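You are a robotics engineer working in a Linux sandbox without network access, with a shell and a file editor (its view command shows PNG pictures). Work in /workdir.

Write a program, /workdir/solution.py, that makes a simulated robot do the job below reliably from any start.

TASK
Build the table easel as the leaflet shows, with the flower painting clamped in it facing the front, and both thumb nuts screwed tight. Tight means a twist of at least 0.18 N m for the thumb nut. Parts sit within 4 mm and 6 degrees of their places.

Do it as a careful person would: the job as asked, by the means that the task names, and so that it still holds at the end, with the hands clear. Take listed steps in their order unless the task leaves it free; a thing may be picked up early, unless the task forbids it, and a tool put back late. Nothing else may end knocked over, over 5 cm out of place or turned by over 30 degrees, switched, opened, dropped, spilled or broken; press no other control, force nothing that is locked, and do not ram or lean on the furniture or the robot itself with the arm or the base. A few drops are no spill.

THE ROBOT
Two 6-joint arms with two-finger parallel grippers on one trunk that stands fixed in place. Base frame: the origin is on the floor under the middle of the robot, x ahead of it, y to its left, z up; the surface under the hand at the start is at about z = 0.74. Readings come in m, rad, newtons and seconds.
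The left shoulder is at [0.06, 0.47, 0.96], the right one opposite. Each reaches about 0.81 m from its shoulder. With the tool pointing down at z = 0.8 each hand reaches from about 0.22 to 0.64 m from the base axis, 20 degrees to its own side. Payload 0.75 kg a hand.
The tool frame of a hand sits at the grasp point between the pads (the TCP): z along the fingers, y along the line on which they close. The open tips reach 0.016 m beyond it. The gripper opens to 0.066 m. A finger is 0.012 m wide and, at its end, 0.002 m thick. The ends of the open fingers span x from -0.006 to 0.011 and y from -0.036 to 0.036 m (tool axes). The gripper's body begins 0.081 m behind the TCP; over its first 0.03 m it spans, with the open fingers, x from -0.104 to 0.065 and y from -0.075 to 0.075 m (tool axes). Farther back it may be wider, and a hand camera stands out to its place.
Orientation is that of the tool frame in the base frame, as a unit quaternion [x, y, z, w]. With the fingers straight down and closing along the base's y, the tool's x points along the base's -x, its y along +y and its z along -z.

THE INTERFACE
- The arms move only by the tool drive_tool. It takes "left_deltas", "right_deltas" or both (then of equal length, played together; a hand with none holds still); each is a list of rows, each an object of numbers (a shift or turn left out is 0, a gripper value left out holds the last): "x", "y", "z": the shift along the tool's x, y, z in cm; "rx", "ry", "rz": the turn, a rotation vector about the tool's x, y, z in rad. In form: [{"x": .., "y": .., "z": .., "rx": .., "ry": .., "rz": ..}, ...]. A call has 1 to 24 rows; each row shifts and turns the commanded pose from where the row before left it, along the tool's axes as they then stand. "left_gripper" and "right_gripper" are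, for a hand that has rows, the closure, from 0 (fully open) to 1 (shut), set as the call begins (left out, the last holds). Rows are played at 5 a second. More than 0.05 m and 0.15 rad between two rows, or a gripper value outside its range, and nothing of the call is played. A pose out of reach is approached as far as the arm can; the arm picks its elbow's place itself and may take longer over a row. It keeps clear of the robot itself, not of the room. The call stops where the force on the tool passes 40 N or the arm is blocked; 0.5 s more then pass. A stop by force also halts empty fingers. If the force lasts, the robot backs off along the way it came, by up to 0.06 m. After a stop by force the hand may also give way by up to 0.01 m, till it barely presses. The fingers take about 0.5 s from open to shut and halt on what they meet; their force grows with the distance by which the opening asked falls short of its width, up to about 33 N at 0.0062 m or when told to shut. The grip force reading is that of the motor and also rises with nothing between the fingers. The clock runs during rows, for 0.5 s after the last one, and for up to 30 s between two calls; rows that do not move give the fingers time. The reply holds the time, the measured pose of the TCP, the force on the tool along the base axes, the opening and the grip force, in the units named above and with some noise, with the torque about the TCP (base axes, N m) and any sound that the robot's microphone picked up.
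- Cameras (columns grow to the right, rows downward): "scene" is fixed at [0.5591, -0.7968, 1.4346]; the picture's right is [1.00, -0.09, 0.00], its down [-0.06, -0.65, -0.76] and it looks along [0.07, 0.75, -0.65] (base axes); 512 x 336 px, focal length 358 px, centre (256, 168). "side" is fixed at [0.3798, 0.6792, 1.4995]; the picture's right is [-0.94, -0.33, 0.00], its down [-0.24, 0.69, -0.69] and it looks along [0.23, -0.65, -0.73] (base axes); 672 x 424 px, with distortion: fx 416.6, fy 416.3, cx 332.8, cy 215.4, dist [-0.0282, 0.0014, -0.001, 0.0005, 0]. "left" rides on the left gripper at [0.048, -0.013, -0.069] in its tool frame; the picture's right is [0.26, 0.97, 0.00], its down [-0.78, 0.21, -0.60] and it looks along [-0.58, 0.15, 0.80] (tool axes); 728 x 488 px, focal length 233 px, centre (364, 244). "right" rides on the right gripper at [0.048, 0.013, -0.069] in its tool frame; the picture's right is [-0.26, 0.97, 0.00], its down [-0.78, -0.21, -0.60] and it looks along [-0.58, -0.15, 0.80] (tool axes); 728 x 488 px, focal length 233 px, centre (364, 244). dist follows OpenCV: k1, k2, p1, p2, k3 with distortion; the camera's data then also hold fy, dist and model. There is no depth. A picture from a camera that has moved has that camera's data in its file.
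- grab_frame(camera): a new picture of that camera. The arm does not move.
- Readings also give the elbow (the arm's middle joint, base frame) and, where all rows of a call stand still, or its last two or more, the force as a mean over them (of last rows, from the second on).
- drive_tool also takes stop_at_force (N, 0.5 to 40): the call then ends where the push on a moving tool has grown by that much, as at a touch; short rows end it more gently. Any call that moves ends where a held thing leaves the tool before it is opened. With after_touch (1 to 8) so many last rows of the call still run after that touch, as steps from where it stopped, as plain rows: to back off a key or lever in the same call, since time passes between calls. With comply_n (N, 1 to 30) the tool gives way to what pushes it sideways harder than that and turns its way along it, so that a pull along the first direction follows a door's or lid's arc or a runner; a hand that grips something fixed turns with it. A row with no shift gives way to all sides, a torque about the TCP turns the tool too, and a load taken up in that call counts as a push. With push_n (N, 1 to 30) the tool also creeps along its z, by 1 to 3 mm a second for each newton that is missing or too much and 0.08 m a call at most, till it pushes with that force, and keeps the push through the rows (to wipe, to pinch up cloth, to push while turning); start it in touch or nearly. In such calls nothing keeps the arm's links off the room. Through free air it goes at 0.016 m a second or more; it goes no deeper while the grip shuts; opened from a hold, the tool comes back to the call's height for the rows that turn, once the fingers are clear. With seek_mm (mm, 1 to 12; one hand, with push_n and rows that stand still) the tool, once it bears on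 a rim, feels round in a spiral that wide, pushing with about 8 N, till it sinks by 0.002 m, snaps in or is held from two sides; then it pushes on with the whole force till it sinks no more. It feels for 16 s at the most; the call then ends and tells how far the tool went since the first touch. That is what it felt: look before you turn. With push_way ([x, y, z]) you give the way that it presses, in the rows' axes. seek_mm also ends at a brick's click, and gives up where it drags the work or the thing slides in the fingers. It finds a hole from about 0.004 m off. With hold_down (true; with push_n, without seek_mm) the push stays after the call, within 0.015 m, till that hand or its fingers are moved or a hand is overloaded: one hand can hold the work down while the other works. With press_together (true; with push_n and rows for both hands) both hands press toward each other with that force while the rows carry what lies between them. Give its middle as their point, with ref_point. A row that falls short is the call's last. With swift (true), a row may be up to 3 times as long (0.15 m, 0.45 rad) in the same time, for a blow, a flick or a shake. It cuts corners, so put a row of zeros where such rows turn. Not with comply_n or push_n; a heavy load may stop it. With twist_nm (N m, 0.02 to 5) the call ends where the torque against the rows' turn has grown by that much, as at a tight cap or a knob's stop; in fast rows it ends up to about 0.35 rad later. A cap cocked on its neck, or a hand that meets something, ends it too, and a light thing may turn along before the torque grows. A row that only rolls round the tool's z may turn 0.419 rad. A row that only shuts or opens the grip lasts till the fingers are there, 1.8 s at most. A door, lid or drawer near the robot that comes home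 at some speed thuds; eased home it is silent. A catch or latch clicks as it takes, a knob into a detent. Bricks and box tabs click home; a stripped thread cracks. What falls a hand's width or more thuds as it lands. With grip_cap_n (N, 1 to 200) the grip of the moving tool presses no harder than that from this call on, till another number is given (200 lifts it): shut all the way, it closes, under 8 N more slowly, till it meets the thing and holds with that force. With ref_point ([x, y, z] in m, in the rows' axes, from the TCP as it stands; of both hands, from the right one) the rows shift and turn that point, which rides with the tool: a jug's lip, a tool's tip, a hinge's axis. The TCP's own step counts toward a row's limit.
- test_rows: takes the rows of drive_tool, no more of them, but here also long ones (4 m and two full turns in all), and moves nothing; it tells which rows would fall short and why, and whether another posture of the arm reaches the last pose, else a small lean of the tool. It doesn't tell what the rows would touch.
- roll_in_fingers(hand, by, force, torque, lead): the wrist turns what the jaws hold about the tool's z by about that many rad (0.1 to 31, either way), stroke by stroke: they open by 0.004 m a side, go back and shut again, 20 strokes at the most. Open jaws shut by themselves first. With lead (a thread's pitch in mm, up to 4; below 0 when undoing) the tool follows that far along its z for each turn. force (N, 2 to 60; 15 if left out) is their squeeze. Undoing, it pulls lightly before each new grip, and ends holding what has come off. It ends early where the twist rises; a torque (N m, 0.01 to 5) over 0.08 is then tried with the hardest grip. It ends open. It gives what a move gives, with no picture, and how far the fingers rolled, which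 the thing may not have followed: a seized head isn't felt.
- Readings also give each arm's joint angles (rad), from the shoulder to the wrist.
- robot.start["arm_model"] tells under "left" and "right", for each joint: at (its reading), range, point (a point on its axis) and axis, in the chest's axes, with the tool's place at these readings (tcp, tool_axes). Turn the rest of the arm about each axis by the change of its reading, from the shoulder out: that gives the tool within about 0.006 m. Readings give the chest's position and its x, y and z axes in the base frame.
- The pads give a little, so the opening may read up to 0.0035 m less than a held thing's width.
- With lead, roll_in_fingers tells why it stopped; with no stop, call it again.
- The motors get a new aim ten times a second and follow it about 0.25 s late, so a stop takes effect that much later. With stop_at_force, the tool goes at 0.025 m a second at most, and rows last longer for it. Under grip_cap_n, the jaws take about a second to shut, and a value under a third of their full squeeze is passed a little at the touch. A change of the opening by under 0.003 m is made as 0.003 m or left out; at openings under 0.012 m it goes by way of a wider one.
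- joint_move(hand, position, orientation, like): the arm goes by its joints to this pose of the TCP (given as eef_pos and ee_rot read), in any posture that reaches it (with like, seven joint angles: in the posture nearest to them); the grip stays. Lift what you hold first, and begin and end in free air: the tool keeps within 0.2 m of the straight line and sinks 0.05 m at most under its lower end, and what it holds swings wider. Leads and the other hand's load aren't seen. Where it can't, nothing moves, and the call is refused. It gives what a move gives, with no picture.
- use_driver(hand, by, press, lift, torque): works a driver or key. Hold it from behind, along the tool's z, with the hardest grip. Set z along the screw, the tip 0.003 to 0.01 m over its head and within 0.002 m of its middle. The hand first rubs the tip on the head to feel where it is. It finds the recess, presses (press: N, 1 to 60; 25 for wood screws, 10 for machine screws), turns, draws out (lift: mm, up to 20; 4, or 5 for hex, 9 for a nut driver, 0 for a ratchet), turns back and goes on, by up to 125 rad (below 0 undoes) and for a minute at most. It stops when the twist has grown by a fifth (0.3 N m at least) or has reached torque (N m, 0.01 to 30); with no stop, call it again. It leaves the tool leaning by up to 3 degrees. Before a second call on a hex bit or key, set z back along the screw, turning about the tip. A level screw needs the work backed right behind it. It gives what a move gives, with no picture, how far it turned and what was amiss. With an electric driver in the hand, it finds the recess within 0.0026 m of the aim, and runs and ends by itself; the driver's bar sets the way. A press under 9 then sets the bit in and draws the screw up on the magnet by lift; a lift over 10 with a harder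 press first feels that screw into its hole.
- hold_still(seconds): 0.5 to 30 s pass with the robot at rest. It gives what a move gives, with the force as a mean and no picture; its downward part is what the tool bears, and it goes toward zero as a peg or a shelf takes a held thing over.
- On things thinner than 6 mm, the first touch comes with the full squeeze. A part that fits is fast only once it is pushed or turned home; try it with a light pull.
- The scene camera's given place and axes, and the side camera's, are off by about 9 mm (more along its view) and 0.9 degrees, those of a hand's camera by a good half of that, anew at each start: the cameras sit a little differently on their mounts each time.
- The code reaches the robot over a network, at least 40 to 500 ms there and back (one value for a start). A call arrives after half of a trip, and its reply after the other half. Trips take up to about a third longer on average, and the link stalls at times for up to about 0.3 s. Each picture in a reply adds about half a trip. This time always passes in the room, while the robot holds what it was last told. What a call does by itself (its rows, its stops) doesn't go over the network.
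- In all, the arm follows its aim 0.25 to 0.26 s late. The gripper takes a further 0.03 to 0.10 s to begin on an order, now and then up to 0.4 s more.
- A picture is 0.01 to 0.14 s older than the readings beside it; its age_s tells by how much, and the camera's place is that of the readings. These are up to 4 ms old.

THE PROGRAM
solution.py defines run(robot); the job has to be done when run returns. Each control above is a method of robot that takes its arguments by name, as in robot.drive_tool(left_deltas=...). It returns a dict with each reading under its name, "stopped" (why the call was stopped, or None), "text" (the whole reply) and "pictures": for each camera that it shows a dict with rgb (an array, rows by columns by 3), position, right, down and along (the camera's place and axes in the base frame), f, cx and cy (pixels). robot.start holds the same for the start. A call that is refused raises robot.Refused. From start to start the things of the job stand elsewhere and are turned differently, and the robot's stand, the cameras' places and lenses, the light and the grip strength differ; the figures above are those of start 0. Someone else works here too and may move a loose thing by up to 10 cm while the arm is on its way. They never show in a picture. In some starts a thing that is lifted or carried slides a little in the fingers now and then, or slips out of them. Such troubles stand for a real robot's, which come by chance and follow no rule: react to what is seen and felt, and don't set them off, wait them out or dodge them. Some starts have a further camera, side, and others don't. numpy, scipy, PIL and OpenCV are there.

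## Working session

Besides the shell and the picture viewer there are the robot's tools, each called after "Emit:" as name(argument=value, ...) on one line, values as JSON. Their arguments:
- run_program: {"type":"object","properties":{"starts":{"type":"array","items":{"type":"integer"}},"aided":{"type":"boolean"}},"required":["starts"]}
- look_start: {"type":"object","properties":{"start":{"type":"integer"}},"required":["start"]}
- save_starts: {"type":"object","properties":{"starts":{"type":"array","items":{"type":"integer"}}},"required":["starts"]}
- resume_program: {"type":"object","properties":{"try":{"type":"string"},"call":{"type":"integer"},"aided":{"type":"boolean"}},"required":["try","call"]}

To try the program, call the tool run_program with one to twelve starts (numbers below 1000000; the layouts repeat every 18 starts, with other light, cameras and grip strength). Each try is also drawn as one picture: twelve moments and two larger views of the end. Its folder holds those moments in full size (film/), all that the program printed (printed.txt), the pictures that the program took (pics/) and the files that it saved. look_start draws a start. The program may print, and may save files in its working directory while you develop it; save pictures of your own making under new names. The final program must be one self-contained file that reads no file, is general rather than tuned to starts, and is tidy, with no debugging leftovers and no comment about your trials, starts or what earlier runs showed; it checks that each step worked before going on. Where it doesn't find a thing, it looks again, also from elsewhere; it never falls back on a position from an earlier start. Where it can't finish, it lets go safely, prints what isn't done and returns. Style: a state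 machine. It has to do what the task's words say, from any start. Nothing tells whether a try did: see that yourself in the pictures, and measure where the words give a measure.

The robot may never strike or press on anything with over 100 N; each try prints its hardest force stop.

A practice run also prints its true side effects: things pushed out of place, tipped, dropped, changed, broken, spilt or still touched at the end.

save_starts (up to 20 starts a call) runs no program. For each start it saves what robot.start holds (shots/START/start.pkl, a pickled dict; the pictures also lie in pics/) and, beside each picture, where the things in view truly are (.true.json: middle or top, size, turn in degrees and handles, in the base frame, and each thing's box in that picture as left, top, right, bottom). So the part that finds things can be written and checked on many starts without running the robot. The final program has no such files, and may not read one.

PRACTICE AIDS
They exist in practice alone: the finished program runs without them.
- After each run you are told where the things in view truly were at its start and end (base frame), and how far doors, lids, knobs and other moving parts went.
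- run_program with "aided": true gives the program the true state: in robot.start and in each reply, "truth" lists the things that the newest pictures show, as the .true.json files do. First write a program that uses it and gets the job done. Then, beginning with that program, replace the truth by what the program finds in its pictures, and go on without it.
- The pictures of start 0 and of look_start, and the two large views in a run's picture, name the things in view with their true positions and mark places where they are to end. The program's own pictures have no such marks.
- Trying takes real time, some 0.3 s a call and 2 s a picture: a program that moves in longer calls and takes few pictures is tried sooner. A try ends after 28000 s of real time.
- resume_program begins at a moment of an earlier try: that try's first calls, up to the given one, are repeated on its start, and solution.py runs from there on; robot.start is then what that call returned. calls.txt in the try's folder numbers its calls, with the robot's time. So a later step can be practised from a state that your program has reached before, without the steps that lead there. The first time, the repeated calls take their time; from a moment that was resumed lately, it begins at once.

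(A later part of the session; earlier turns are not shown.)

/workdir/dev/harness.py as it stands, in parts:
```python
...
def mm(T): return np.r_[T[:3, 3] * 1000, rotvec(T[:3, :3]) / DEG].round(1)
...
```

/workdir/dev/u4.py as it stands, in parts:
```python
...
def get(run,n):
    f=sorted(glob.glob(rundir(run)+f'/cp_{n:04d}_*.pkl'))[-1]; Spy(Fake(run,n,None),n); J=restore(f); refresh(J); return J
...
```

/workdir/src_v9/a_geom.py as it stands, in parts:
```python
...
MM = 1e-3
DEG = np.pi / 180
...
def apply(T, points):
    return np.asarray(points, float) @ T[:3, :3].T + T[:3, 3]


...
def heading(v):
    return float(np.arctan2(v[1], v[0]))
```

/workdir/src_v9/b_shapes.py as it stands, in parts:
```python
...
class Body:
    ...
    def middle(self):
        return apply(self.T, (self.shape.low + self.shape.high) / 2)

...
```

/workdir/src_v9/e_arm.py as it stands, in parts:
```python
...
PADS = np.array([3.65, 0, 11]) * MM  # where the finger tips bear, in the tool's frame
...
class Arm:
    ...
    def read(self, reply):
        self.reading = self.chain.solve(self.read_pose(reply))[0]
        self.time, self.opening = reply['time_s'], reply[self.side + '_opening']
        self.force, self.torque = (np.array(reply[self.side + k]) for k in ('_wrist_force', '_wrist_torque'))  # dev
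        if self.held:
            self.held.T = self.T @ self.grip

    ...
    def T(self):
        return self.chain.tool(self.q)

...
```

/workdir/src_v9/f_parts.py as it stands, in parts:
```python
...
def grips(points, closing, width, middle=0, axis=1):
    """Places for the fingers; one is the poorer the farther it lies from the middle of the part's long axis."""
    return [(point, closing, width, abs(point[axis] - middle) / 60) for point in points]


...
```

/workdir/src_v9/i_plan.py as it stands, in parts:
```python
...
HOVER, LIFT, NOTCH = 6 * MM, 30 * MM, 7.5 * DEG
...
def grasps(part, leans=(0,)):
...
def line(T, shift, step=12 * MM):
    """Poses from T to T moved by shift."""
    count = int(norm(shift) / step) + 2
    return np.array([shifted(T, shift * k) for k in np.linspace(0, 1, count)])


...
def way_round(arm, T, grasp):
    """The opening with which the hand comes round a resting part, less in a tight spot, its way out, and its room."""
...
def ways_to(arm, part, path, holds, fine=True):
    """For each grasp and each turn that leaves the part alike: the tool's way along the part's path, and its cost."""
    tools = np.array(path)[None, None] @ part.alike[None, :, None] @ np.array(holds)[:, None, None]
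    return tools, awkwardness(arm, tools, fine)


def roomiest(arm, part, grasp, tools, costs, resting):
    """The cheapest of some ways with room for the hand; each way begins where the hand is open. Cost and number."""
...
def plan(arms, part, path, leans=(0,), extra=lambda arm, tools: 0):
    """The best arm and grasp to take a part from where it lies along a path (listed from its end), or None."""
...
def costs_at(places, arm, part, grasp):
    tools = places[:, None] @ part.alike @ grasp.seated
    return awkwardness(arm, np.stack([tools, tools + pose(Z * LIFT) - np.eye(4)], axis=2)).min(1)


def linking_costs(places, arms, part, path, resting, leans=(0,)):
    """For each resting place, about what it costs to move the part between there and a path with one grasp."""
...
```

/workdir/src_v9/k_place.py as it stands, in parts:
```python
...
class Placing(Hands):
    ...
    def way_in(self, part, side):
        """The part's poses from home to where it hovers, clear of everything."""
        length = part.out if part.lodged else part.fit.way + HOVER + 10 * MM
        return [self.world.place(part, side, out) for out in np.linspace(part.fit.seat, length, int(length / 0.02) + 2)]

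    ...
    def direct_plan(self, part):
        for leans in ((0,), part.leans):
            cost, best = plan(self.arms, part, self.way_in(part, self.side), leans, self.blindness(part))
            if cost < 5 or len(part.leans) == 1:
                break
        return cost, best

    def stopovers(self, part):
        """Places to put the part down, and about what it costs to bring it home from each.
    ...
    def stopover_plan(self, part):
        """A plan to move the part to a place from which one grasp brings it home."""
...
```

```bash
cd /workdir; grep -n -B32 -A25 -m1 "TROUBLE" runs/069_start344/log.txt | cut -c1-200; tail -5 runs/069_start344/log.txt | cut -c1-200; ls runs/069_start344 | tail -30
```

```text
128-[143]   in 18.8 [ 1.3 -0.2 20.2  0.2 -0.1 -0.2] [1.3 1.3 0.6] [0. 0. 0.]
129-[144]   in 14.2 [ 0.6 -0.2 14.3  0.1 -0.1 -0. ] [0.3 1.6 1. ] [0. 0. 0.]
130-[145]   in 8.3 [ 0.2 -0.4  8.8 -0.1  0.   0.1] [-2.  -6.   1.6] [0. 0. 0.]
131-[146]   in 2.8 [ 0.8 -0.2  5.5  0.  -0.1  0. ] [-1.1 -3.5  0.8] [-0.2 -0.  -0. ]
132-[148] see [ 0.4 -0.1  6.   0.  -0.2  0.2] ba75/260 up89/172 20.9
133-[149]   in 0.0 [-0.1 -0.  -0.8  0.3 -0.1 -0.2] [-1.9 -5.4  1.8] [-0.1 -0.  -0. ]
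134-[151] see [-0.  -0.1 -0.7  0.3 -0.  -0.1] ba77/261 up88/172 20.9
135-[152]   in -3.0 [ 1.1  0.2 -0.7  0.1 -0.3 -0.1] [-4.1 -7.8  3.4] [-0.5 -0.3 -0. ]
136-[153]   in -3.0 [ 0.8  0.1 -0.5  0.  -0.2  0.4] [ 3.5  6.6 -1.7] [-0.6 -0.4 -0. ]
137-[154]   in -3.0 [ 0.4  0.1 -0.6  0.1 -0.2  0. ] [-2.4 -5.4  1. ] [-0.6 -0.4 -0. ]
138-[155] == release0 t=375 
139-[157] == check0 t=379 
140-[159] locate upright 1 0.93 212 [-0.  -0.2 -0.   0.1  0.1 -0.1]
141-[163] == choose1 t=397 
142-[163] == spot1 t=397 
143-[167] spot upright 0.95 [ 0.2 -1.1  1.9] 0.06
144-[168] == choose1 t=406 
145-[168] plan upright right 0.31 inf 0 [  0.   0. 130.] [-0.  -0.8 -0.6 -1.   0.1 -0.   0.1  0.6 -0.8]
146-[168] == take1 t=406 true-model [ 4. -2. -3.]
147-[168] gape 16.0 7.96
148-[172]   confirm [0.0, 0.96]
149-[172] reach upright 0.96 [ 1.  -4.2 -0.4] [-1.5 -3.5  0.2 -0.2 -2.6  0.1]
150-[175]   confirm [0.0, 0.97]
151-[175] reach upright 0.97 [-0.6 -0.7 -0.1] [-1.4 -0.3 -0.2  0.3 -0.4  0.2]
152-[180] at grasp [-0.5 -0.2  0.1 -0.1  0.5  0.3]
153-[181] shut 21.2 27.0
154-[183] hold [0.7, 0.55] 181 [ 0.6  1.1  1.3 -1.8 -0.4  0.9]
155-[184] == carry1 t=434 true-model [ 1.  2. -1.]
156-[185] glance 0.88 [-4.3 -0.6  1.1]
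157-[185] carry 0.23 1 [  47.3   42.5   63.   -37.7   29.1 -131.7]
158-[185] raised 4
159-[186] STOP drive_tool stopped in row 11 (right hand): the held thing left the tool; the commanded pose is now the measured one
160:[186] TROUBLE the upright has left the fingers
161-[186] == recover1 t=443 true-model [  18.   -2. -163.]
162-[193] sight [0.76]
163-[193] easel [555.7  51.5 739.7   0.   -0.2  22.8] [-0.5 -1.   0.   0.  -0.  -0.2]
164-[194] == choose1 t=462 
165-[194] == seek1 t=462 
166-[198] seek upright [ 637.5 -225.   760. ] ba90 pa77 up63 le90 cl89 up89 he98 ra125 st76 st64 th77 th75
167-[199] == choose1 t=471 
168-[199] == spot1 t=471 
169-[203] spot upright 0.99 [-0.5  1.4  1.1] 0.51
170-[204] == choose1 t=494 
171-[204] TROUBLE no arm can bring the upright to its place
172-[204] == recover1 t=494 true-model [ 2. -5. -3.]
173-[206] == choose1 t=513 
174-[206] == spot1 t=513 
175-[211] spot upright 0.99 [ 0.1 -2.1 -0.8] 1.44
176-[212] == choose1 t=526 
177-[212] TROUBLE no arm can bring the upright to its place
178-[212] == recover1 t=526 true-model [ 2. -3. -2.]
179-[214] == choose1 t=542 
180-[214] == spot1 t=542 
181-[219] spot upright 0.88 [-1.  -0.7  3.3] 1.25
182-[220] == choose1 t=554 
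183-[220] TROUBLE no arm can bring the upright to its place
184-[220] == recover1 t=554 true-model [ 3. -2. -6.]
185-[221] == choose1 t=568 
[256] spot upright 0.8 [-0.2  0.3  0.7] 0.29
[257] == choose1 t=701 
[257] TROUBLE no arm can bring the upright to its place
[257] == give_up1 t=701 
[261] END None setbacks 9 t=728 cpu 324
cp_0199_choose1@4863_3834_3907_10423_5960_-1867_8546.pkl
cp_0204_choose1@4970_3834_3907_10423_6087_-2673_8883.pkl
cp_0204_recover1@4970_3834_3907_10423_6087_-2673_8883.pkl
cp_0206_choose1@5136_3833_3907_10424_3840_-3943_10424.pkl
cp_0212_choose1@5283_3833_3907_10424_6303_-2877_8878.pkl
cp_0212_recover1@5283_3833_3907_10424_6303_-2877_8878.pkl
cp_0214_choose1@5425_3833_3907_10424_3843_-3939_10413.pkl
cp_0220_choose1@5570_3833_3907_10424_6195_-2805_8826.pkl
cp_0220_recover1@5570_3833_3907_10424_6195_-2805_8826.pkl
cp_0221_choose1@5684_3833_3907_10424_3815_-3940_10408.pkl
cp_0227_choose1@5817_3833_3907_10424_5909_-2866_8782.pkl
cp_0227_recover1@5817_3833_3907_10424_5909_-2866_8782.pkl
cp_0228_choose1@5928_3833_3907_10424_3830_-3937_10424.pkl
cp_0234_choose1@6074_3833_3907_10424_6255_-3050_8821.pkl
cp_0234_recover1@6074_3833_3907_10424_6255_-3050_8821.pkl
cp_0236_choose1@6205_3833_3907_10424_3827_-3925_10419.pkl
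cp_0242_choose1@6447_3833_3907_10424_6274_-2827_8889.pkl
cp_0242_recover1@6447_3833_3907_10424_6274_-2827_8889.pkl
cp_0244_choose1@6602_3833_3907_10424_3838_-3946_10408.pkl
cp_0250_choose1@6749_3833_3907_10424_6243_-2779_8876.pkl
cp_0250_recover1@6749_3833_3907_10424_6243_-2779_8876.pkl
cp_0251_choose1@6883_3833_3907_10424_3829_-3922_10416.pkl
cp_0257_choose1@7110_3833_3907_10425_5695_-1917_8734.pkl
film
film.png
log.txt
pics
printed.txt
replies.pkl
solution.py
```

```bash
cd /workdir; cat dev/u4.py; cat dev/main.py; ls runs/069_start344 | grep jpg | tail -12; cat src/e_arm.py
```

```text
exec(open('/workdir/dev/off.py').read())
def get(run,n):
    f=sorted(glob.glob(rundir(run)+f'/cp_{n:04d}_*.pkl'))[-1]; Spy(Fake(run,n,None),n); J=restore(f); refresh(J); return J
if __name__=='__main__':
  for run,n in (('044_start5',547),('044_start5',977),('044_start11',568)):
    J=get(run,n); pin,world,arm=J.part,J.world,J.arm
    frame = world.upright_at(pin.side)
    toward = frame[:3, :3] @ [-0.8, 1 if arm is J.left else -1, 0.1]
    points = apply(frame, np.array([(-x, 0, 64) for x in (9, 15, 21, 27)]) * MM)
    for dist,spread in ((0.13,0.25),(0.13,0.5),(0.18,0.4),(0.1,0.4)):
        t=time.process_time(); V=list(islice(J.vantages(arm,points,dist,toward,spread,but=[pin],floor=TABLE_Z+0.05),3))
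        print(run,n,pin.side,arm.side,dist,spread,len(V),[arm.route(q) is not None for q in V],[(unit(apply(inv(frame),(arm.chain.tool(q)@arm.mount)[:3,3])-[0,0,.067])*10).round() for q in V],round(time.process_time()-t,1))
  for run,n in (('044_start11',1015),('044_start11',1057)):
    J=get(run,n)
    for a in J.arms: print(n,a.side,(a.q/DEG).round(),mm(a.T),a.clearance(a.q)/MM,a.clearance(a.rest)/MM,a.opening,a.route(a.rest) is not None)
def true_gap(job):
    T = job.robot.truth; T = (T['things'] if isinstance(T, dict) else T) or []; p = job.part
    if p is None or p.T is None or job.state not in ('recover', 'take', 'enter', 'carry', 'set_down'): return ''
    D = [np.array(x['centre']) - p.middle() for x in T if x['name'].endswith(p.name)]
    return 'true-model %s' % (min(D, key=norm) / MM).round() if D else ''
def run(robot):
    robot, job = resumed(robot)
    stop = open('/workdir/dev/stop.txt').read().split()
    if job is None: job = Job(robot)
    else: refresh(job)
    first = True; before = job.setbacks; t0 = time.process_time()
    while job.state:
        name = '%s%d' % (job.state, 10 - len(job.steps))
        if name in stop and not first: break
        if job.setbacks - before > int(stop[0]): break
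        if job.state != 'turn_nut': log('==', name, 't=%d' % job.left.time, true_gap(job))
        job.step()
        first = False
        if job.state in ('choose', 'recover', 'enter', 'release', 'carry', 'set_down', 'inspect') or job.state == 'turn_nut' and job.strokes % 8 == 0:
            keep = job.views; job.views = job.views[:0 if all(p.T is not None for p in job.world.parts) else 30]
            for v in job.views: v.__dict__.pop('image', None)
            checkpoint(job, '%s%d' % (job.state, 10 - len(job.steps))); job.views = keep
    log('END', job.state, 'setbacks', job.setbacks, 't=%d' % job.left.time, 'cpu %d' % (time.process_time() - t0))
0167_spot.jpg
0172_reach.jpg
0175_reach.jpg
0198_seek.jpg
0203_spot.jpg
0211_spot.jpg
0219_spot.jpg
0226_spot.jpg
0233_spot.jpg
0241_spot.jpg
0249_spot.jpg
0256_spot.jpg


# ---------------------------------------------------------------- the arms

class Trouble(Exception):
    """A step did not work; the text says what was seen."""


def finger_shape(side):
    tip = [(x, y, 15.95) for x in (-1.23, 8.54) for y in (-0.08, 1.8)]
    wedge = tip + [(-17.8, 4.5, -30), (-17.8, 14, -30), (17.7, 3.6, -30), (17.7, 21.9, -30)]
    root = [(x, y, z) for z, xs, ys in ((-22, (-15, 17), (2.5, 21)), (-36, (-21, 31), (3, 27)),
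                                        (-58, (-27, 37), (3, 29)), (-76, (-20, 28), (0, 28))) for x in xs for y in ys]
    return Shape([Solid(np.array(wedge) * [1, side, 1], BLACK), Solid(np.array(root) * [1, side, 1], BLACK, False)])


def balls(*groups):
    """Rows of (x, y, z, radius) in metres from groups of (xs, ys, zs, radius) in mm."""
    return np.array([(x, y, z, r) for xs, ys, zs, r in groups for x in xs for y in ys for z in zs]) * MM


FINGERS = {side: finger_shape(side) for side in (-1, 1)}
HOUSING = Shape([Solid([(a, b, c) for a in x for b in y for c in z], BLACK, False) for x, y, z in (
    ((-20, 27), (-75, 75), (-100, -76)), ((-36, 25), (-30, 30), (-230, -100)), ((-106, -20), (-22, 22), (-130, -88)),
    ((27, 65), (-26, 26), (-88, -70)))])
FINGER_BALLS = balls(((-0.5, 3.7, 8), (1.2,), (14.6,), 1.4), ((-2, 3.5, 8.5), (2.8,), (9,), 2.3),
                     ((-3.5, 3, 8.5), (4.7,), (1,), 3.4), ((-6, 2, 9), (7,), (-8,), 4.8),
                     ((-8, 1, 10), (9.5,), (-19,), 6.4), ((-11, 2, 15), (13,), (-31,), 9),
                     ((-13, 5, 23), (15,), (-46,), 12), ((-13, 5, 22), (15,), (-64,), 13))
HOUSING_BALLS = balls(((-7, 14), (-62, -37, -12, 12, 37, 62), (-88,), 15), ((-8,), (-15, 15), (-117,), 28),
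                      ((-86, -60), (-6, 6), (-109,), 24), ((36, 54), (-15, 15), (-79,), 13),
                      ((-14, 21), (-69, 69), (-94, -82), 7), ((0,), (0,), (-160, -200), 42))
FURNITURE = [Body('the robot', Shape([box((-300, 205), (-650, 650), (0, 840))]), np.eye(4))]
LEVERS = np.array([0.6, 0.6, 0.45, 0.25, 0.28, 0.14])  # about how far the hand moves with a radian of each joint
JERK = np.array([0.07, 0.09, 0.11, 0.13, 0.12, 0.14]) * DEG
SUBSETS = [np.flatnonzero([n >> j & 1 for j in range(6)]) for n in range(1, 64)]
PADS = np.array([3.65, 0, 11]) * MM  # where the finger tips bear, in the tool's frame
FULL_OPENING, NO_CAP = 66 * MM, 200
SWING = 12 * DEG  # by which a held part may turn between the finger tips
WAIST_STIFFNESS = 60  # N m per rad


class Lead:
    """How far the aim must lead the joints so that they move, learnt on the way by a Kalman filter.

    The state is the skew between the commanded and the read frame, the sag under weight, the play, and a local rest.
    """

    SKEW, SAG, PLAY, LOCAL = slice(0, 6), slice(6, 12), slice(12, 18), slice(18, 24)

    def __init__(self, chain, q):
        self.chain = chain
        play = np.array([0.26, 0.64, 0.38, 0.14, 0.13, 0.28])
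        self.x = np.r_[np.zeros(6), 0, 1.3, 1.2, 5, 3, 0, play, np.zeros(6)] * DEG
        self.doubt = np.diag(np.r_[np.zeros(6), 0, 0.3, 0.5, 1.5, 2, 0, 0.04 + 0.1 * play, np.zeros(6)] * DEG) ** 2
        self.restart(q)
        self.learn(q, np.zeros(6), -self.joints(q, 0), np.full(6, True), 0.6 * self.x[self.PLAY])

    def restart(self, q):
        """The aim has been set anew to about where the tool is."""
        self.centre, self.x[self.SKEW] = pose(self.chain.tool(q)[:3, 3]), 0
        self.doubt[self.SKEW] = self.doubt[:, self.SKEW] = 0
        self.doubt[self.SKEW, self.SKEW] = np.diag(np.repeat([7, 1], 3) * UNITS) ** 2

    def levers(self, q):
        elbow, wrist, _ = self.chain.joints(q)
        middles = (wrist + self.chain.tool(q)[:3, 3]) / 2, (elbow + wrist) / 2, (self.chain.shoulder + elbow) / 2
        masses = [1, 1, 1, 1, 1, 1], [0, 0.7, 0.7, 0, 0, 0], [0, 0.8, 0, 0, 0, 0]
        return sum(self.chain.jacobian(q, middle)[2] * mass for middle, mass in zip(middles, masses))

    def joints(self, q, way):
        return self.levers(q) * self.x[self.SAG] + way * self.x[self.PLAY] + self.x[self.LOCAL]

    def aim(self, q, way):
        return nudged(self.centre, self.x[self.SKEW]) @ inv(self.centre) @ self.chain.tool(q + self.joints(q, way))

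    def age(self, travel):
        keep = np.ones(24)
        keep[self.LOCAL] = np.exp(-travel / 0.6)
        noise = np.r_[np.repeat([0.1, 0.01], 3) * UNITS, np.zeros(12),
                      np.sqrt(0.04 ** 2 + 0.15 ** 2 * (1 - keep[self.LOCAL] ** 2)) * DEG]
        self.x, self.doubt = self.x * keep, self.doubt * np.outer(keep, keep) + np.diag(noise ** 2)

    def learn(self, q, way, short, which, noise=JERK):
        """Some joints, on their way, stopped short of q."""
        H = np.c_[np.linalg.inv(self.chain.jacobian(q, self.centre[:3, 3])), np.diag(self.levers(q)), np.diag(way),
                  np.eye(6)][which]
        gain = self.doubt @ H.T @ np.linalg.inv(H @ self.doubt @ H.T + np.diag(1.3 * noise[which]) ** 2)
        self.x, self.doubt = self.x + gain @ short[which], self.doubt - gain @ H @ self.doubt


class Arm:
    """One arm in true joint angles q: the readings plus the offsets that calibration finds."""

    def __init__(self, side, robot, world):
        start = robot.start
        self.side, self.robot, self.world, self.other = side, robot, world, None
        self.chain = Chain(start['arm_model'][side], np.array(start['chest position']))
        self.offset, self.gain = np.zeros(6), np.ones(3)
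        self.given_mount = self.mount = inv(self.read_pose(start)) @ camera_pose(start['pictures'][side])
        self.lens = View(start['pictures'][side], np.eye(4), self.gain)
        self.held = self.grip = self.span = None
        out, sight = (unit([1, -k * np.sign(self.chain.shoulder[1]), 0]) for k in (0.25, 1.6))
        parked = pose(self.chain.shoulder + 0.33 * out + 0.08 * Z, np.column_stack([-sight, np.cross(sight, -Z), -Z]))
        self.rest = self.chain.solve(parked)[0]  # hand down and high, with its camera toward the easel
        self.claim = []  # joint angles that this arm is about to pass through
        self.read(start)
        self.aim, self.asked = self.read_pose(start), self.opening
        self.lead = Lead(self.chain, self.reading)

    def read_pose(self, reply):
        return pose(reply[self.side + '_eef_pos'], Rotation.from_quat(reply[self.side + '_ee_rot']).as_matrix())

    def read(self, reply):
        self.reading = self.chain.solve(self.read_pose(reply))[0]
        self.time, self.opening = reply['time_s'], reply[self.side + '_opening']
        self.force, self.torque = (np.array(reply[self.side + k]) for k in ('_wrist_force', '_wrist_torque'))  # dev
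        if self.held:
            self.held.T = self.T @ self.grip

    @property
    def q(self):
        return self.reading + self.offset

    @property
    def T(self):
        return self.chain.tool(self.q)

    def hold(self, body):
        self.span = self.span if body is self.held else self.opening
        self.held, self.grip = body, body and inv(self.T) @ body.T

    def gripper(self, T):
        fingers = [Body('finger', FINGERS[s], T @ pose(s * Y * self.opening / 2)) for s in (-1, 1)]
        return fingers + [Body('housing', HOUSING, T)]

    def view(self):
        view = View(self.robot.grab_frame(camera=self.side)['pictures'][self.side], self.T @ self.mount, self.gain)
        view.riders, view.others = self.gripper(inv(self.mount))[:2], self.other.gripper(self.other.T)
        view.reading, view.arm = self.reading, self
        return view

    # ---- moving

    def send(self, aims, **options):
        """Play poses as rows. Says whether all were played."""
        rows = []
        for T in aims:
            step = inv(self.aim) @ T
            shift, spin = step[:3, 3], rotvec(step[:3, :3])
            count = int(max(norm(shift) / 0.048, norm(spin) / 0.145)) + 1
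            for k in range(count):
                row = np.r_[100 * shift @ rot(spin * k / count), spin] / count
                rows.append(dict(zip(('x', 'y', 'z', 'rx', 'ry', 'rz'), map(float, row))))
            self.aim = T
        options[self.side + '_gripper'] = float(np.clip(1 - self.asked / FULL_OPENING, 0, 1))
        for k in range(0, len(rows), 24):
            reply = self.robot.drive_tool(**{self.side + '_deltas': rows[k:k + 24]}, **options)
            self.read(reply)
            self.other.read(reply)
            self.halt = reply['stopped'] or next((key for key in reply if 'out of reach' in key), None)
            if self.halt:
                self.aim = self.read_pose(reply)
                self.lead.restart(self.reading)
            if self.held and self.opening < 0.6 * self.span:
                raise Trouble(f'the {self.held.name} has left the fingers')
            if self.halt:
                return False
        return True

    def follow(self, path, free=True, ease=True, wait=0, **options):
        """After some rows' wait, go through joint angles, a row each, and end with the aim eased back into the play."""
        path = np.vstack([self.q, path]) - self.offset
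        steps = np.diff(path, axis=0)
        ways = np.where(np.abs(steps) > 1e-5, np.sign(steps), 0)
        self.lead.age(np.abs(steps).sum(0).max())
        aims = [self.lead.aim(q, way) for q, way in zip(path[1:], ways)]
        aims += aims[-1:] * min(len(aims), 2) + [self.lead.aim(path[-1], ways[-1] / 2)] * ease
        if not self.send([self.aim] * wait + aims, **options):
            return False
        short, last = path[-1] - self.reading, steps[-2:].sum(0)
        steady = (ways[-1] != 0) & ((last * ways[-1] > 0.3 * DEG) | (len(steps) == 1))
        stuck = (short * ways[-1] > 0.7 * np.abs(last)) * ways[-1] * 0.1 * DEG
        self.lesson = path[-1], ways[-1], np.clip(short + stuck, -1.5 * DEG, 1.5 * DEG), steady
        if free:
            self.lead.learn(*self.lesson)
        return True

    def straight(self, A, B, step=10 * MM, pivot=None):
        """Joint angles along the straight way from pose A to pose B, or None where some are out of reach."""
        frame = pose(A[:3, 3] if pivot is None else pivot)
        d = gap(B @ inv(A) @ frame, frame)
        count = int(max(norm(d[:3]) / step, norm(d[3:]) * 0.15 / step)) + 1
        path, margin = self.chain.solve(np.array([nudged(frame, d * k / count) @ inv(frame) @ A
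                                                  for k in range(count + 1)]))
        fair = margin[1:].min() > min(margin[0], 0) - 0.06 and np.abs(np.diff(path, axis=0)).max() < 1.0
        return path[1:] if fair else None

    def slide(self, goal, step=10 * MM, free=True, pivot=None, **options):
        path = self.straight(self.T, goal, step, pivot)
        if path is None:
            raise Trouble(f'the {self.side} arm cannot reach along a straight way')
        return self.follow(path, free, **options)

    def settle(self, goal, within=(1.0, 1.0), frame=None, tries=6, free=True):
        """Bring the tool to goal, judged at a frame that rides on it, moving only the joints that help."""
        frame = goal if frame is None else frame
        weigh = np.kron(np.eye(2), frame[:3, :3].T) / (np.repeat(within, 6 // len(within)) * UNITS)[:, None]
        for left in range(tries, -1, -1):
            now = self.T @ inv(goal) @ frame
            error = weigh @ gap(frame, now)
            if norm(error) < 1 or not left:
                return norm(error) < 1
            J, best = weigh @ self.chain.jacobian(self.q, now[:3, 3]), (np.inf, None)
            for joints in SUBSETS:
                A, step = J[:, joints], np.zeros(6)
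                step[joints] = np.linalg.solve(A.T @ A + np.eye(len(joints)) * 30, A.T @ error)
                cost = norm(error - J @ step) ** 2 + 0.5 * np.sum((A * JERK[joints]) ** 2)
                if cost < best[0] and np.abs(step[joints]).min() > 0.03 * DEG:
                    best = cost, step
            if best[1] is None or not self.follow([self.q + best[1]], free):
                return False

    def bearing(self, q, force):
        """Joint angles q with the lead that the waist, much the softest joint, needs to bear its share of a force."""
        torque = self.chain.jacobian(q, self.chain.tool(q)[:3, 3])[:3, 0] @ force
        return q + np.eye(6)[0] * torque / WAIST_STIFFNESS

    def set_jaws(self, opening, rows=3, **options):
        self.asked = opening
        return self.send([self.aim] * rows, **options)

    # ---- keeping clear

    def bulk(self, Q, opening=None, load=True, swing=0.0):
        """Balls that fill the hand, the forearm and the load, which may swing by some angle: centres, radii."""
        half = (self.opening if opening is None else opening) / 2
        parts = [HOUSING_BALLS] + [(FINGER_BALLS + [0, half, 0, 0]) * [1, s, 1, 1] for s in (-1, 1)]
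        if self.held and load:
            points = apply(self.grip, self.held.shape.hull)
            parts.append(np.c_[points, 1 * MM + swing * np.linalg.norm(points - PADS, axis=1)])
        parts, T = np.vstack(parts), self.chain.tool(Q)
        elbow, wrist, _ = self.chain.joints(Q)
        forearm = wrist[:, None] + np.linspace(0.15, 1, 7)[:, None] * (elbow - wrist)[:, None]
        hand = parts[:, :3] @ T[:, :3, :3].transpose(0, 2, 1) + T[:, None, :3, 3]
        return np.concatenate([hand, forearm], axis=1), np.r_[parts[:, 3], np.full(7, 38 * MM)]

    def sweep(self):
        """The load at the places that it is about to pass."""
        return [Body('load', self.held.shape, self.chain.tool(q) @ self.grip) for q in self.claim if self.held]

    def clearance(self, Q, opening=None, ignore=(), load=True, other=True, enough=30 * MM, swing=0.0):
        """For each row of joint angles the least distance to anything known, up to enough."""
        centres, radii = self.bulk(np.atleast_2d(Q), opening, load, swing)
        radii = np.broadcast_to(radii, centres.shape[:2])
        least = np.minimum(centres[..., 2] - radii - TABLE_Z, enough)
        for body in self.world.known() + FURNITURE + self.other.sweep():
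            if body is not self.held and body not in ignore:
                local = apply(inv(body.T), centres)
                near = np.maximum(body.shape.low - local, local - body.shape.high).max(-1) - radii < least
                least[near] = np.minimum(least[near], body.shape.distance(local[near]) - radii[near])
        if other:
            theirs, sizes = self.other.bulk(np.array([self.other.q, *self.other.claim]), load=False)
            theirs, sizes = np.vstack(theirs[:, sizes > 4 * MM]), np.tile(sizes[sizes > 4 * MM], len(theirs))
            near = np.maximum(theirs.min(0) - centres, centres - theirs.max(0)).max(-1) < 0.13
            apart = (cdist(centres[near], theirs) - sizes).min(1) - radii[near]
            least[near] = np.minimum(least[near], apart - 10 * MM)
        return least.min(1)

    def between(self, a, b, step):
        """Joint angles from a to b (b included), so close that nothing on the hand moves over step at a time."""
        count = int(norm((b - a) * LEVERS) / step) + 1
        return a + np.linspace(0, 1, count + 1)[1:, None] * (b - a)

    def detour(self, q, target, attempt, dice):
        """Joint angles to try from q: at first up and back with the hand's bearing kept, later freer and freer."""
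        if attempt > 12 and dice.random() < 0.5:
            high = np.r_[target[0], -0.3, 1.4, target[3:]] + dice.normal(size=6) * [0.3, 0.2, 0.2, 0.6, 0.4, 0.6]
            new = q + (high - q) * dice.random(6) ** 0.5 * (dice.random(6) < 0.6)
            return np.clip(new, self.chain.low, self.chain.high)
        T = self.chain.tool(q)
        inward = unit((self.chain.shoulder - T[:3, 3]) * [1, 1, 0])
        weights = dice.random(3) ** 2 if attempt > 3 else np.array([1, 0.3 * (attempt // 2), 0.3])
        shift = (0.04 + 0.14 * dice.random()) * unit(weights @ [Z, -T[:3, 2], inward])
        new, margin = self.chain.solve(nudged(T, np.r_[shift, dice.normal(size=3) * min(0.004 * attempt, 0.4)]))
        return new if margin > 0 else q

    def roominess(self, goal, room):
        """A test whether rows of joint angles keep room from everything, but near where the arm is and near its goal.

        A long load gets more room, as it may droop in the fingers.
        """
        ends = np.array([self.q, goal])
        swings = {0.0, SWING * ramp(room, 7 * MM, 18 * MM) * bool(self.held)}
        tight = {swing: self.clearance(ends, enough=room + 1 * MM, swing=swing) - 1 * MM for swing in swings}

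        def fair(Q):
            away = cdist(self.chain.tool(Q)[:, :3, 3], self.chain.tool(ends)[:, :3, 3])
            needed = {swing: np.minimum((tight[swing] + (0.15 + swing) * away).min(1), room) for swing in swings}
            return np.all([self.clearance(Q, enough=room, swing=s) + 1e-6 >= needed[s] for s in swings], axis=0)
        return fair

    def route(self, goal, room=18 * MM, attempts=160):
        """Corners of a free way in joint angles, or None."""
        start, dice, fair = self.q, np.random.default_rng(attempts), self.roominess(goal, room)

        def free(a, b):
            return fair(self.between(a, b, 12 * MM)).all()

        if free(start, goal):
            return [goal]
        trees = [[[start]], [[goal]]]
        for attempt in range(attempts):
            mine, theirs = trees[attempt % 2], trees[1 - attempt % 2]
            way = mine[0 if attempt < 12 else int(len(mine) * dice.random() ** 0.7)]
            Q = self.between(way[-1], self.detour(way[-1], theirs[0][0], attempt, dice), 12 * MM)
            Q = Q[np.cumprod(fair(Q)) > 0]
            if len(Q) > 2:
                mine.append(way + [Q[-1]])
                for rest in sorted(theirs, key=lambda w: norm(w[-1] - Q[-1]))[:3]:
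                    if free(Q[-1], rest[-1]):
                        corners = (mine[-1] + rest[::-1])[::1 if attempt % 2 == 0 else -1]
                        for k in range(len(corners) - 2, 0, -1):
                            if free(corners[k - 1], corners[k + 1]):
                                del corners[k]
                        return corners[1:]
        return None

    def exposure(self, corners, ceiling):
        """How much of a way the load spends above a ceiling or near the table's edge, and a little for its length."""
        Q = np.vstack([corners[0]] + [self.between(a, b, 20 * MM) for a, b in zip(corners, corners[1:])])
        x, _, z = (self.chain.tool(Q) @ np.r_[apply(inv(self.T), self.held.middle()), 1])[:, :3].T
        risk = 0.3 + np.maximum(z - ceiling, 0) / 0.15 + np.maximum(self.world.edge + 0.06 - x, 0) / 0.03
        return np.linalg.norm(np.diff(Q, axis=0) * LEVERS, axis=1) @ (risk[1:] + risk[:-1]) / 2

    def over_the_table(self, corners):
        """Bend a way, as far as ample room is left, so that the load is carried low and not past the table's edge."""
        dice, fair = np.random.default_rng(0), self.roominess(corners[-1], 28 * MM)
        ceiling = self.chain.tool(np.array([self.q, corners[-1]]))[:, 2, 3].max() + 0.03
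        way = [self.q] + [q for a, b in zip([self.q] + corners, corners) for q in self.between(a, b, 0.3)]
        before = self.exposure(way, ceiling)
        for attempt in range(200 * (len(way) - 2)):
            k = 1 + attempt % (len(way) - 2)
            a, q, b = way[k - 1:k + 2]
            q = q + dice.random() ** 2 * ((a + b) / 2 - q) + dice.normal(size=6) * 0.04 * dice.random() / LEVERS
            q = np.clip(q, self.chain.low + 0.05, self.chain.high - 0.05)
            if self.exposure([a, q, b], ceiling) < 0.97 * self.exposure(way[k - 1:k + 2], ceiling):
                if all(fair(self.between(*ends, 12 * MM)).all() for ends in ((a, q), (q, b))):
                    way[k] = q
        return way[1:] if self.exposure(way, ceiling) < 0.8 * before else corners

    def travel(self, goal, corners=None):
        """Go to joint angles by a free way, easing in and out at its corners."""
        corners = corners or self.route(goal) or self.route(goal, 12 * MM, 500) or self.route(goal, 7 * MM, 1000)
        if corners is None:
            raise Trouble(f'the {self.side} arm finds no free way')
        corners, path = self.over_the_table(corners) if self.held else corners, []
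        for a, b in zip([self.q] + corners, corners):
            count = len(self.between(a, b, (22 if self.held else 32) * MM)) + 2
            speed = np.minimum(np.minimum(np.arange(count) + 1, count - np.arange(count)), 3)
            path.extend(a + (np.cumsum(speed) / speed.sum())[:, None] * (b - a))
        if not self.follow(path):
            raise Trouble(f'the {self.side} arm was stopped on its way: {self.halt}')
```

View /workdir/runs/069_start344/0203_spot.jpg

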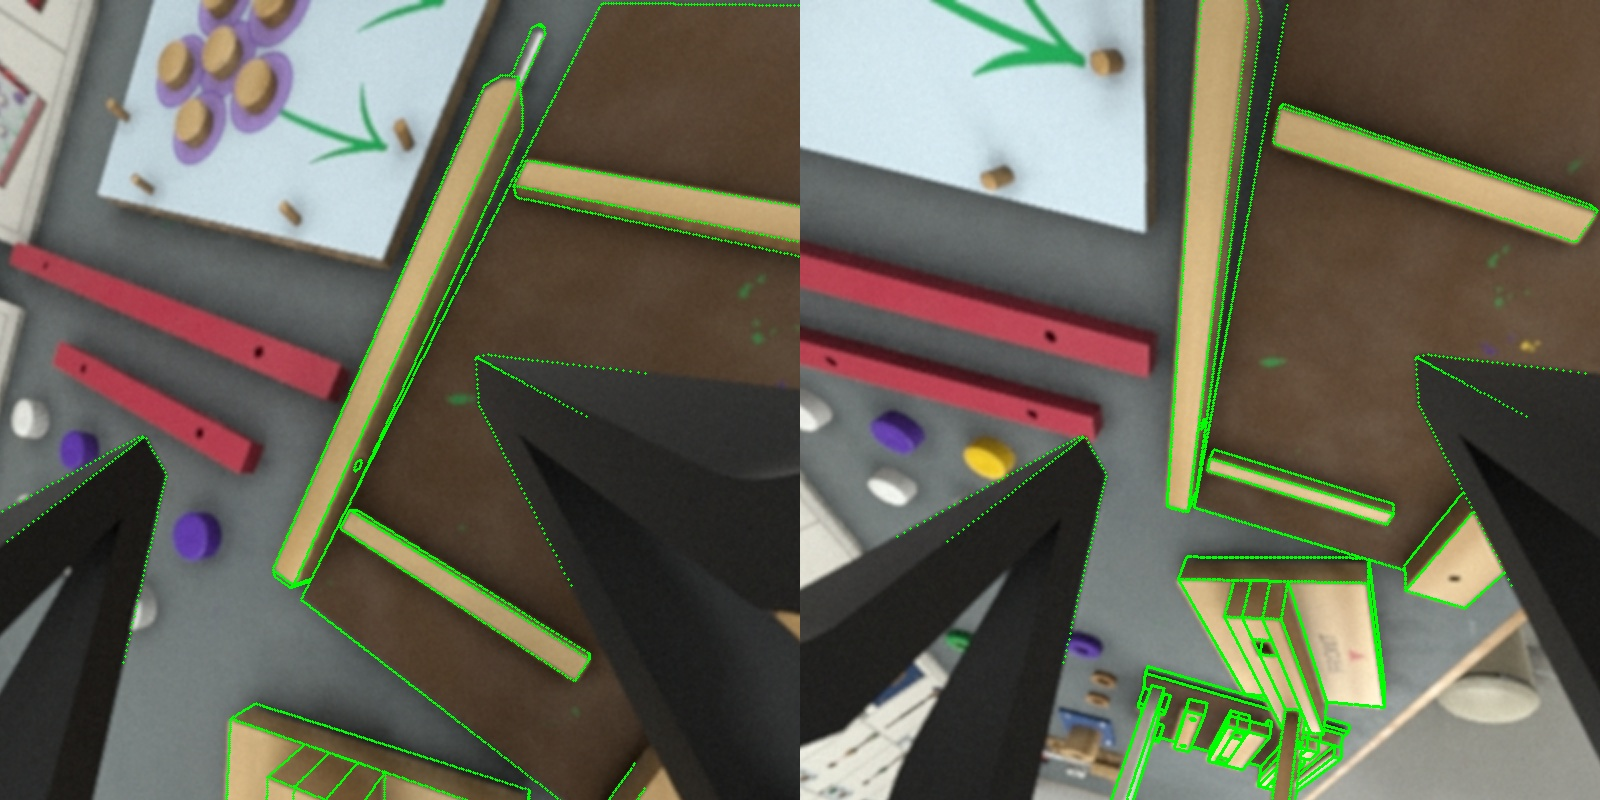

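```bash
cd /workdir; cat > dev/u52.py <<'E'
exec(open('/workdir/dev/u4.py').read().split("if __name__")[0])
J=get('069_start344',204); part=[u for u in J.world.uprights if not u.built][0]; arm=J.right
print(mm(part.T), part.T[:3,:3].round(2), part.middle())
for name,pts in (('now',None),('high',[(0,y,z) for y in (-5,5) for z in (70,90,110,130,150,170,190)])):
    if pts: part.grips=grips(pts,X,14,120,2)
    holds=grasps(part,part.leans)
    picks=ways_to(arm,part,line(part.T,Z*LIFT,LIFT),[g.T for g in holds],False)
    c=picks[1].min(1); print(name,len(holds),(c<np.inf).sum(),np.sort(c)[:5])
    res=[]
    for k in np.argsort(c)[:400]:
        if c[k]==np.inf: break
        j=np.argmin(picks[1][k]); o,out,room=way_round(arm,picks[0][k,j,0],holds[k])
        res.append((round(room/MM,1),round(c[k],1),holds[k].lean,(apply(holds[k].seated,PADS)/MM).round().tolist(),picks[0][k,j,0][:3,2].round(2).tolist()))
    for r in sorted(res,reverse=True)[:6]: print(r)
    t=time.process_time(); print(J.direct_plan(part)[0], time.process_time()-t)
    t=time.process_time(); print(J.stopover_plan(part)[0], time.process_time()-t)
E
python dev/u52.py
```

```text
[657.4 -94.7 751.3  88.6  -2.7  -0.5] [[ 1. -0. -0.]
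 [-0.  0. -1.]
 [ 0.  1.  0.]] [ 0.7 -0.2  0.8]
now 6912 474 [0. 0. 0. 0. 0.]
(np.float64(0.4), np.float64(1.7), -4, [0.0, 0.0, 170.0], [0.1, 0.23, -0.97])
(np.float64(0.4), np.float64(1.7), -4, [0.0, 0.0, 170.0], [0.1, 0.23, -0.97])
(np.float64(0.3), np.float64(3.3), -8, [0.0, 0.0, 170.0], [0.16, -0.03, -0.99])
(np.float64(0.3), np.float64(3.3), -8, [0.0, 0.0, 170.0], [0.16, -0.03, -0.99])
(np.float64(0.3), np.float64(2.3), 4, [0.0, 0.0, 170.0], [0.1, 0.23, -0.97])
(np.float64(0.3), np.float64(2.3), 4, [0.0, 0.0, 170.0], [0.1, 0.23, -0.97])
inf 1.208959137999999
inf 5.532640343000001
high 12096 1498 [0. 0. 0. 0. 0.]
(np.float64(2.9), np.float64(0.0), 12, [0.0, 5.0, 170.0], [0.25, 0.75, -0.61])
(np.float64(2.9), np.float64(0.0), 12, [0.0, -5.0, 170.0], [0.25, 0.75, -0.61])
(np.float64(2.8), np.float64(0.0), -12, [0.0, 5.0, 170.0], [0.25, 0.67, -0.7])
(np.float64(2.8), np.float64(0.0), -12, [0.0, -5.0, 170.0], [0.25, 0.67, -0.7])
(np.float64(2.7), np.float64(0.1), 12, [0.0, 5.0, 170.0], [0.24, 0.34, -0.91])
(np.float64(2.7), np.float64(0.1), 12, [0.0, -5.0, 170.0], [0.24, 0.34, -0.91])
inf 1.9048611369999975
inf 5.082995082
```

```bash
cd /workdir; cat > dev/u52.py <<'E'
exec(open('/workdir/dev/u4.py').read().split("if __name__")[0])
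np.set_printoptions(precision=3,suppress=True,linewidth=200)
J=get('069_start344',204); part=[u for u in J.world.uprights if not u.built][0]; arm=J.right
print(J.side, J.troubles)
places,onward=J.stopovers(part); print(len(places), np.sort(onward)[:10])
hither = linking_costs(places, J.arms, part, line(part.T, Z * LIFT, LIFT), True, part.leans); print(np.sort(hither)[:10], np.sort(onward+hither)[:10])
for k in np.argsort(onward + hither)[:6]:
    print(mm(places[k]), plan(J.arms, part, line(places[k], Z * LIFT, LIFT), part.leans)[0])
path=J.way_in(part,J.side); holds=grasps(part,part.leans)
picks=ways_to(arm,part,line(part.T,Z*LIFT,LIFT),[g.T for g in holds],False)
pl=ways_to(arm,part,path,[g.seated for g in holds])
c=picks[1].min(1)+pl[1].min(1); print((c<np.inf).sum())
for k in np.argsort(c)[:20]:
    print(round(c[k],1),holds[k].lean,apply(holds[k].seated,PADS)/MM, roomiest(arm,part,holds[k],picks[0][k],picks[1][k],True), roomiest(arm,part,holds[k],pl[0][k],pl[1][k],False))
E
python dev/u52.py
```

```text
-1 2
78 [inf inf inf inf inf inf inf inf inf inf]
[inf inf inf inf inf inf inf inf inf inf] [inf inf inf inf inf inf inf inf inf inf]
[455.  187.6 746.9   0.   90.   -0. ] inf
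[437.5 195.1 746.9   0.   90.   -0. ] inf
[430.  195.1 746.9   0.   90.   -0. ] inf
[455.  190.1 746.9   0.   90.   -0. ] inf
[440.  190.1 746.9   0.   90.   -0. ] inf
[442.5 200.1 746.9   0.   90.   -0. ] inf
0
inf 0 [  0.   0. 110.] (inf, None) (inf, None)
inf -4 [  0.   0. 110.] (inf, None) (inf, None)
inf 4 [  0.   0. 110.] (inf, None) (inf, None)
inf -8 [  0.   0. 110.] (inf, None) (inf, None)
inf 8 [  0.   0. 110.] (inf, None) (inf, None)
inf -12 [  0.   0. 110.] (inf, None) (inf, None)
inf 12 [  0.   0. 110.] (inf, None) (inf, None)
inf -16 [  0.   0. 110.] (inf, None) (inf, None)
inf 16 [  0.   0. 110.] (inf, None) (inf, None)
inf 0 [  0.   0. 110.] (inf, None) (inf, None)
inf -4 [  0.   0. 110.] (inf, None) (inf, None)
inf 4 [  0.   0. 110.] (inf, None) (inf, None)
inf -8 [  0.   0. 110.] (inf, None) (inf, None)
inf 8 [  0.   0. 110.] (inf, None) (inf, None)
inf -12 [  0.   0. 110.] (inf, None) (inf, None)
inf 12 [  0.   0. 110.] (inf, None) (inf, None)
inf -16 [  0.   0. 110.] (inf, None) (inf, None)
inf 16 [  0.   0. 110.] (inf, None) (inf, None)
inf 0 [  0.   0. 110.] (inf, None) (inf, None)
inf -4 [  0.   0. 110.] (inf, None) (inf, None)
```

```bash
cd /workdir; cat > dev/u52.py <<'E'
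exec(open('/workdir/dev/u4.py').read().split("if __name__")[0])
np.set_printoptions(precision=3,suppress=True,linewidth=200)
J=get('069_start344',204); part=[u for u in J.world.uprights if not u.built][0]; arm=J.right
places,onward=J.stopovers(part)
print([(mm(p)[[0,1]].round().tolist(), round(heading(p[:3,2])/DEG)) for p in places[::3]])
path=J.way_in(part,J.side); holds=grasps(part)
for arm in J.arms:
    pl=ways_to(arm,part,path,[g.seated for g in holds]); c=pl[1].min(1)
    print(arm.side,(c<np.inf).sum(), np.sort(c)[:3])
    for k in np.argsort(c)[:3]:
        print(round(c[k],1),apply(holds[k].seated,PADS)/MM, holds[k].seated[:3,1], holds[k].seated[:3,2], roomiest(arm,part,holds[k],pl[0][k],pl[1][k],False), costs_at(places,arm,part,holds[k]).min())
for p in J.world.parts: print(p.name, p.T is not None and mm(p.T), p.built)
E
python dev/u52.py
```

```text
[([455.0, 188.0], 0), ([455.0, 190.0], 0), ([418.0, 203.0], 0), ([442.0, 190.0], 0), ([419.0, 168.0], 7), ([456.0, 174.0], 7), ([431.0, 168.0], 7), ([444.0, 171.0], 7), ([708.0, 152.0], 165), ([686.0, 178.0], 172), ([684.0, 181.0], 172), ([671.0, 176.0], 172), ([701.0, 181.0], 172), ([700.0, 190.0], 180), ([710.0, 195.0], 180), ([718.0, 192.0], 180), ([692.0, 197.0], 180), ([691.0, 202.0], -173), ([696.0, 204.0], -173), ([706.0, 206.0], -173), ([696.0, 202.0], -173), ([459.0, 218.0], -15), ([444.0, 204.0], -8), ([444.0, 207.0], -8), ([446.0, 207.0], -8), ([449.0, 214.0], -8)]
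left 148 [0. 0. 0.]
0.0 [  0.   0. 170.] [-1. -0. -0.] [0. 1. 0.] (inf, None) inf
0.0 [  0.   0. 170.] [-1. -0. -0.] [ 0.     0.991 -0.131] (inf, None) inf
0.0 [  0.   0. 170.] [1. 0. 0.] [ 0.     0.991 -0.131] (inf, None) inf
right 162 [0. 0. 0.]
0.0 [  0.   0. 110.] [0. 1. 0.] [-0.991  0.    -0.131] (inf, None) inf
0.0 [  0.   0. 110.] [-0. -1. -0.] [-1.  0.  0.] (np.float64(0.0), np.int64(1)) inf
0.0 [  0.   0. 110.] [-0. -1. -0.] [-0.991  0.     0.131] (np.float64(0.0), np.int64(1)) inf
base [555.7  51.5 739.7   0.   -0.2  22.8] False
painting [680.1 338.9 746.7   0.1  -0.3  -3.4] False
upright board [ 541.3 -220.3  739.8    0.3   -0.2   -3.5] False
ledge [490.5 349.4 748.6   0.1  -0.4  -3.5] False
clamp [571.3 344.4 748.7  -0.2  -1.6  -3.6] False
upright [ 532.5  106.8  747.9    0.3    0.1 -157.2] True
upright [657.4 -94.7 751.3  88.6  -2.7  -0.5] False
head rail [629.8 340.9 749.   -0.2  -2.8  -3.6] False
rail board [575.1 344.2 738.8  -0.    0.1  -3.4] False
stop pin [ 430.2 -294.1  739.3   -1.1    1.1    0.7] False
stop pin [ 437.5 -347.4  748.2   -0.4    0.6   -1. ] False
thumb nut [ 460.2 -248.7  747.8    0.1    1.4   -1.5] False
thumb nut [ 473.4 -309.1  748.7    1.4   -1.1    0.5] False
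```

```bash
cd /workdir; for s in 0 104 122 360 363 373 375; do echo "--- $s"; grep -A16 "plan painting" runs/069_start$s/log.txt | grep -E "plan|at grasp|shut|hold|see|TROUBLE" | cut -c1-170; done
```

```text
--- 0
[531] plan painting left 10.99 8.09 -8 [  0.  80. 105.] [ 0.   0.7 -0.7  1.   0.1  0.1  0.1 -0.7 -0.7]
[547] at grasp [-1.8  0.  -7.5 -0.5  0.9  0.4]
[548] shut 16.2 8.4
[551] hold [0.72, 0.84] 144 [-0.5  2.3  2.1  6.4  7.   1.3]
[562] hold [0.13, 0.28, 0.34] 215 [-8.8 -0.4 -7.1 -6.2 11.9  1.1]
[562] see [-0.2 27.  52.4 12.5 -3.4  4.6] ba58/215 le72/314 up86/153 up71/172 st75/9 st69/10 pa33/128 14.0
--- 104
[540] plan painting left 8.15 8.19 -8 [  0.  80. 105.] [-0.   0.7 -0.7  1.   0.1  0.1  0.2 -0.7 -0.7]
[548] at grasp [-0.1 -0.2  0.4 -0.1 -0.1 -0.2]
[549] shut 16.0 7.9
[552] hold [0.66, 0.76] 149 [-1.7 -0.8 -2.4  6.5  6.6  0.5]
[562] hold [0.44, 0.81] 201 [ 0.5  0.4  2.3 -5.3  1.6  0.3]
[562] see [ 4.5  3.5 53.9  2.3 -3.1  3.9] ba49/229 le83/268 up87/156 up60/235 st58/9 pa80/154 14.1
--- 122
[491] plan painting left 8.61 8.55 8 [  0.  80. 105.] [ 0.  -0.5  0.9 -1.  -0.2 -0.1  0.2 -0.9 -0.5]
[499] at grasp [ 0.2  0.3  0.6 -0.  -0.1 -0.1]
[500] shut 15.9 9.4
[503] hold [0.23, 0.84] 165 [-0.1 -0.1  0.6 -6.3 -5.3  0.9]
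[513] hold [0.94] 263 [ 0.1  0.2  0.2  5.6 -3.2 -0.3]
[513] see [-0.9  8.6 42.   3.9 -1.8  6. ] ba62/200 le83/147 up67/52 up72/162 st66/6 st66/6 pa93/266 14.3
--- 360
[515] plan painting left 9.89 7.98 -8 [  0.  80. 105.] [ 0.   0.6 -0.8  1.   0.1  0.1  0.1 -0.8 -0.6]
[529] at grasp [ 0.1 -0.6 -0.6 -0.  -0.2 -0.1]
[530] shut 15.8 10.9
[533] hold [0.65, 0.68] 152 [ 4.1 -0.7  0.9  6.8  4.6  0.6]
[544] hold [0.57, 0.6] 197 [-0.4 -0.2 -2.2 -5.8  5.6 -0. ]
[544] see [-6.6 14.5 39.4  6.2 -2.5  5.4] ba42/210 le81/266 up84/162 up79/89 st71/11 pa60/120 14.3
--- 363
[480] plan painting left 8.34 8.31 8 [  0.  80. 105.] [ 0.  -0.5  0.9 -1.  -0.2 -0.1  0.2 -0.8 -0.5]
[488] at grasp [-0.2  0.3  0.5 -0.   0.1 -0.3]
[489] shut 15.8 10.2
[492] hold [0.1, 0.86] 150 [-9.3 -0.3  5.6 -6.1 -4.1  1.5]
[503] hold [0.12, 0.06, -0.1] 137 [-0.4  0.2 -3.6  0.9 -0.3  1.6]
[503] see [ 5.5  3.7 50.3  0.1 -2.2 -0. ] ba65/200 le82/200 up62/138 st69/10 pa11/165 14.3
[549] plan painting left 2.55 inf 0 [  0.  80. 105.] [-0.  -0.1  1.  -1.   0.  -0.  -0.  -1.  -0.1]
[559] at grasp [ 0.1  0.  -0.1  0.1  0.3  0. ]
[560] shut 14.3 21.4
[562] hold [0.89] 80 [ 0.4  0.4  0.1  0.1 -0.   1.3]
[572] hold [0.56, 0.52] 117 [ 0.4 -0.1  2.6 -0.1 -3.8 -0.6]
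[572] see [-13.3   4.   51.6   3.5   0.6  -0.5] ba57/200 le84/107 up87/208 st12/5 pa56/126 14.3
[620] plan painting left 2.67 inf 0 [  0.  80. 105.] [ 0.  -0.1  1.  -0.9 -0.4 -0.1  0.4 -0.9 -0.1]
[632] at grasp [-0.1 -0.1 -0.9  0.2  0.2 -0.3]
[633] shut 14.3 21.3
--- 373
[517] plan painting left 10.99 10.69 12 [  0. -25. 105.] [-0.1 -0.8  0.6 -1.   0.  -0.2  0.1 -0.6 -0.8]
[531] at grasp [ 0.2  0.1 -1.   0.  -0.1 -0. ]
[532] shut 17.7 8.6
[535] hold [0.83] 200 [-0.1  0.8  1.5  0.3  1.6  0.2]
[545] hold [0.58, 0.41] 200 [-0.8  0.  -0.1  0.2  1.6 -0.2]
[545] see [-5.1 -2.7 55.3 -1.  -0.   0.4] ba39/224 le87/239 up76/315 st40/7 pa58/200 14.1
--- 375
[483] plan painting left 2.68 inf 0 [  0.  80. 105.] [ 0.  -0.3  1.  -1.  -0.  -0.   0.  -1.  -0.3]
[493] at grasp [-0.4 -0.3  0.4  0.3 -0.   0.1]
[494] shut 14.3 24.8
[496] hold [0.34, 0.48, 0.4] 140 [-10.9  -0.1  -7.7  -0.1  -6.   -0.4]
[498] TROUBLE the painting cannot be brought home as it lies in the fingers
[533] plan painting left 2.64 inf 0 [  0.  80. 105.] [-0.  -0.1  1.  -1.   0.  -0.  -0.  -1.  -0.1]
[542] at grasp [ 0.1 -0.   0.9 -0.1 -0.1 -0.2]
[543] shut 14.3 25.3
[545] hold [0.86] 150 [-0.6  0.6  0.3  0.1  0.6  0.3]
[555] see [ 4.3  8.5 66.6  4.6 -0.1 -0. ] ba51/200 le80/200 up69/239 st14/4 pa95/140 14.3
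[559] see [-0.5  2.7 16.9 -0.1 -0.2  0.5] ba60/241 le75/154 up48/53 up38/46 st72/8 pa90/180 14.3
```

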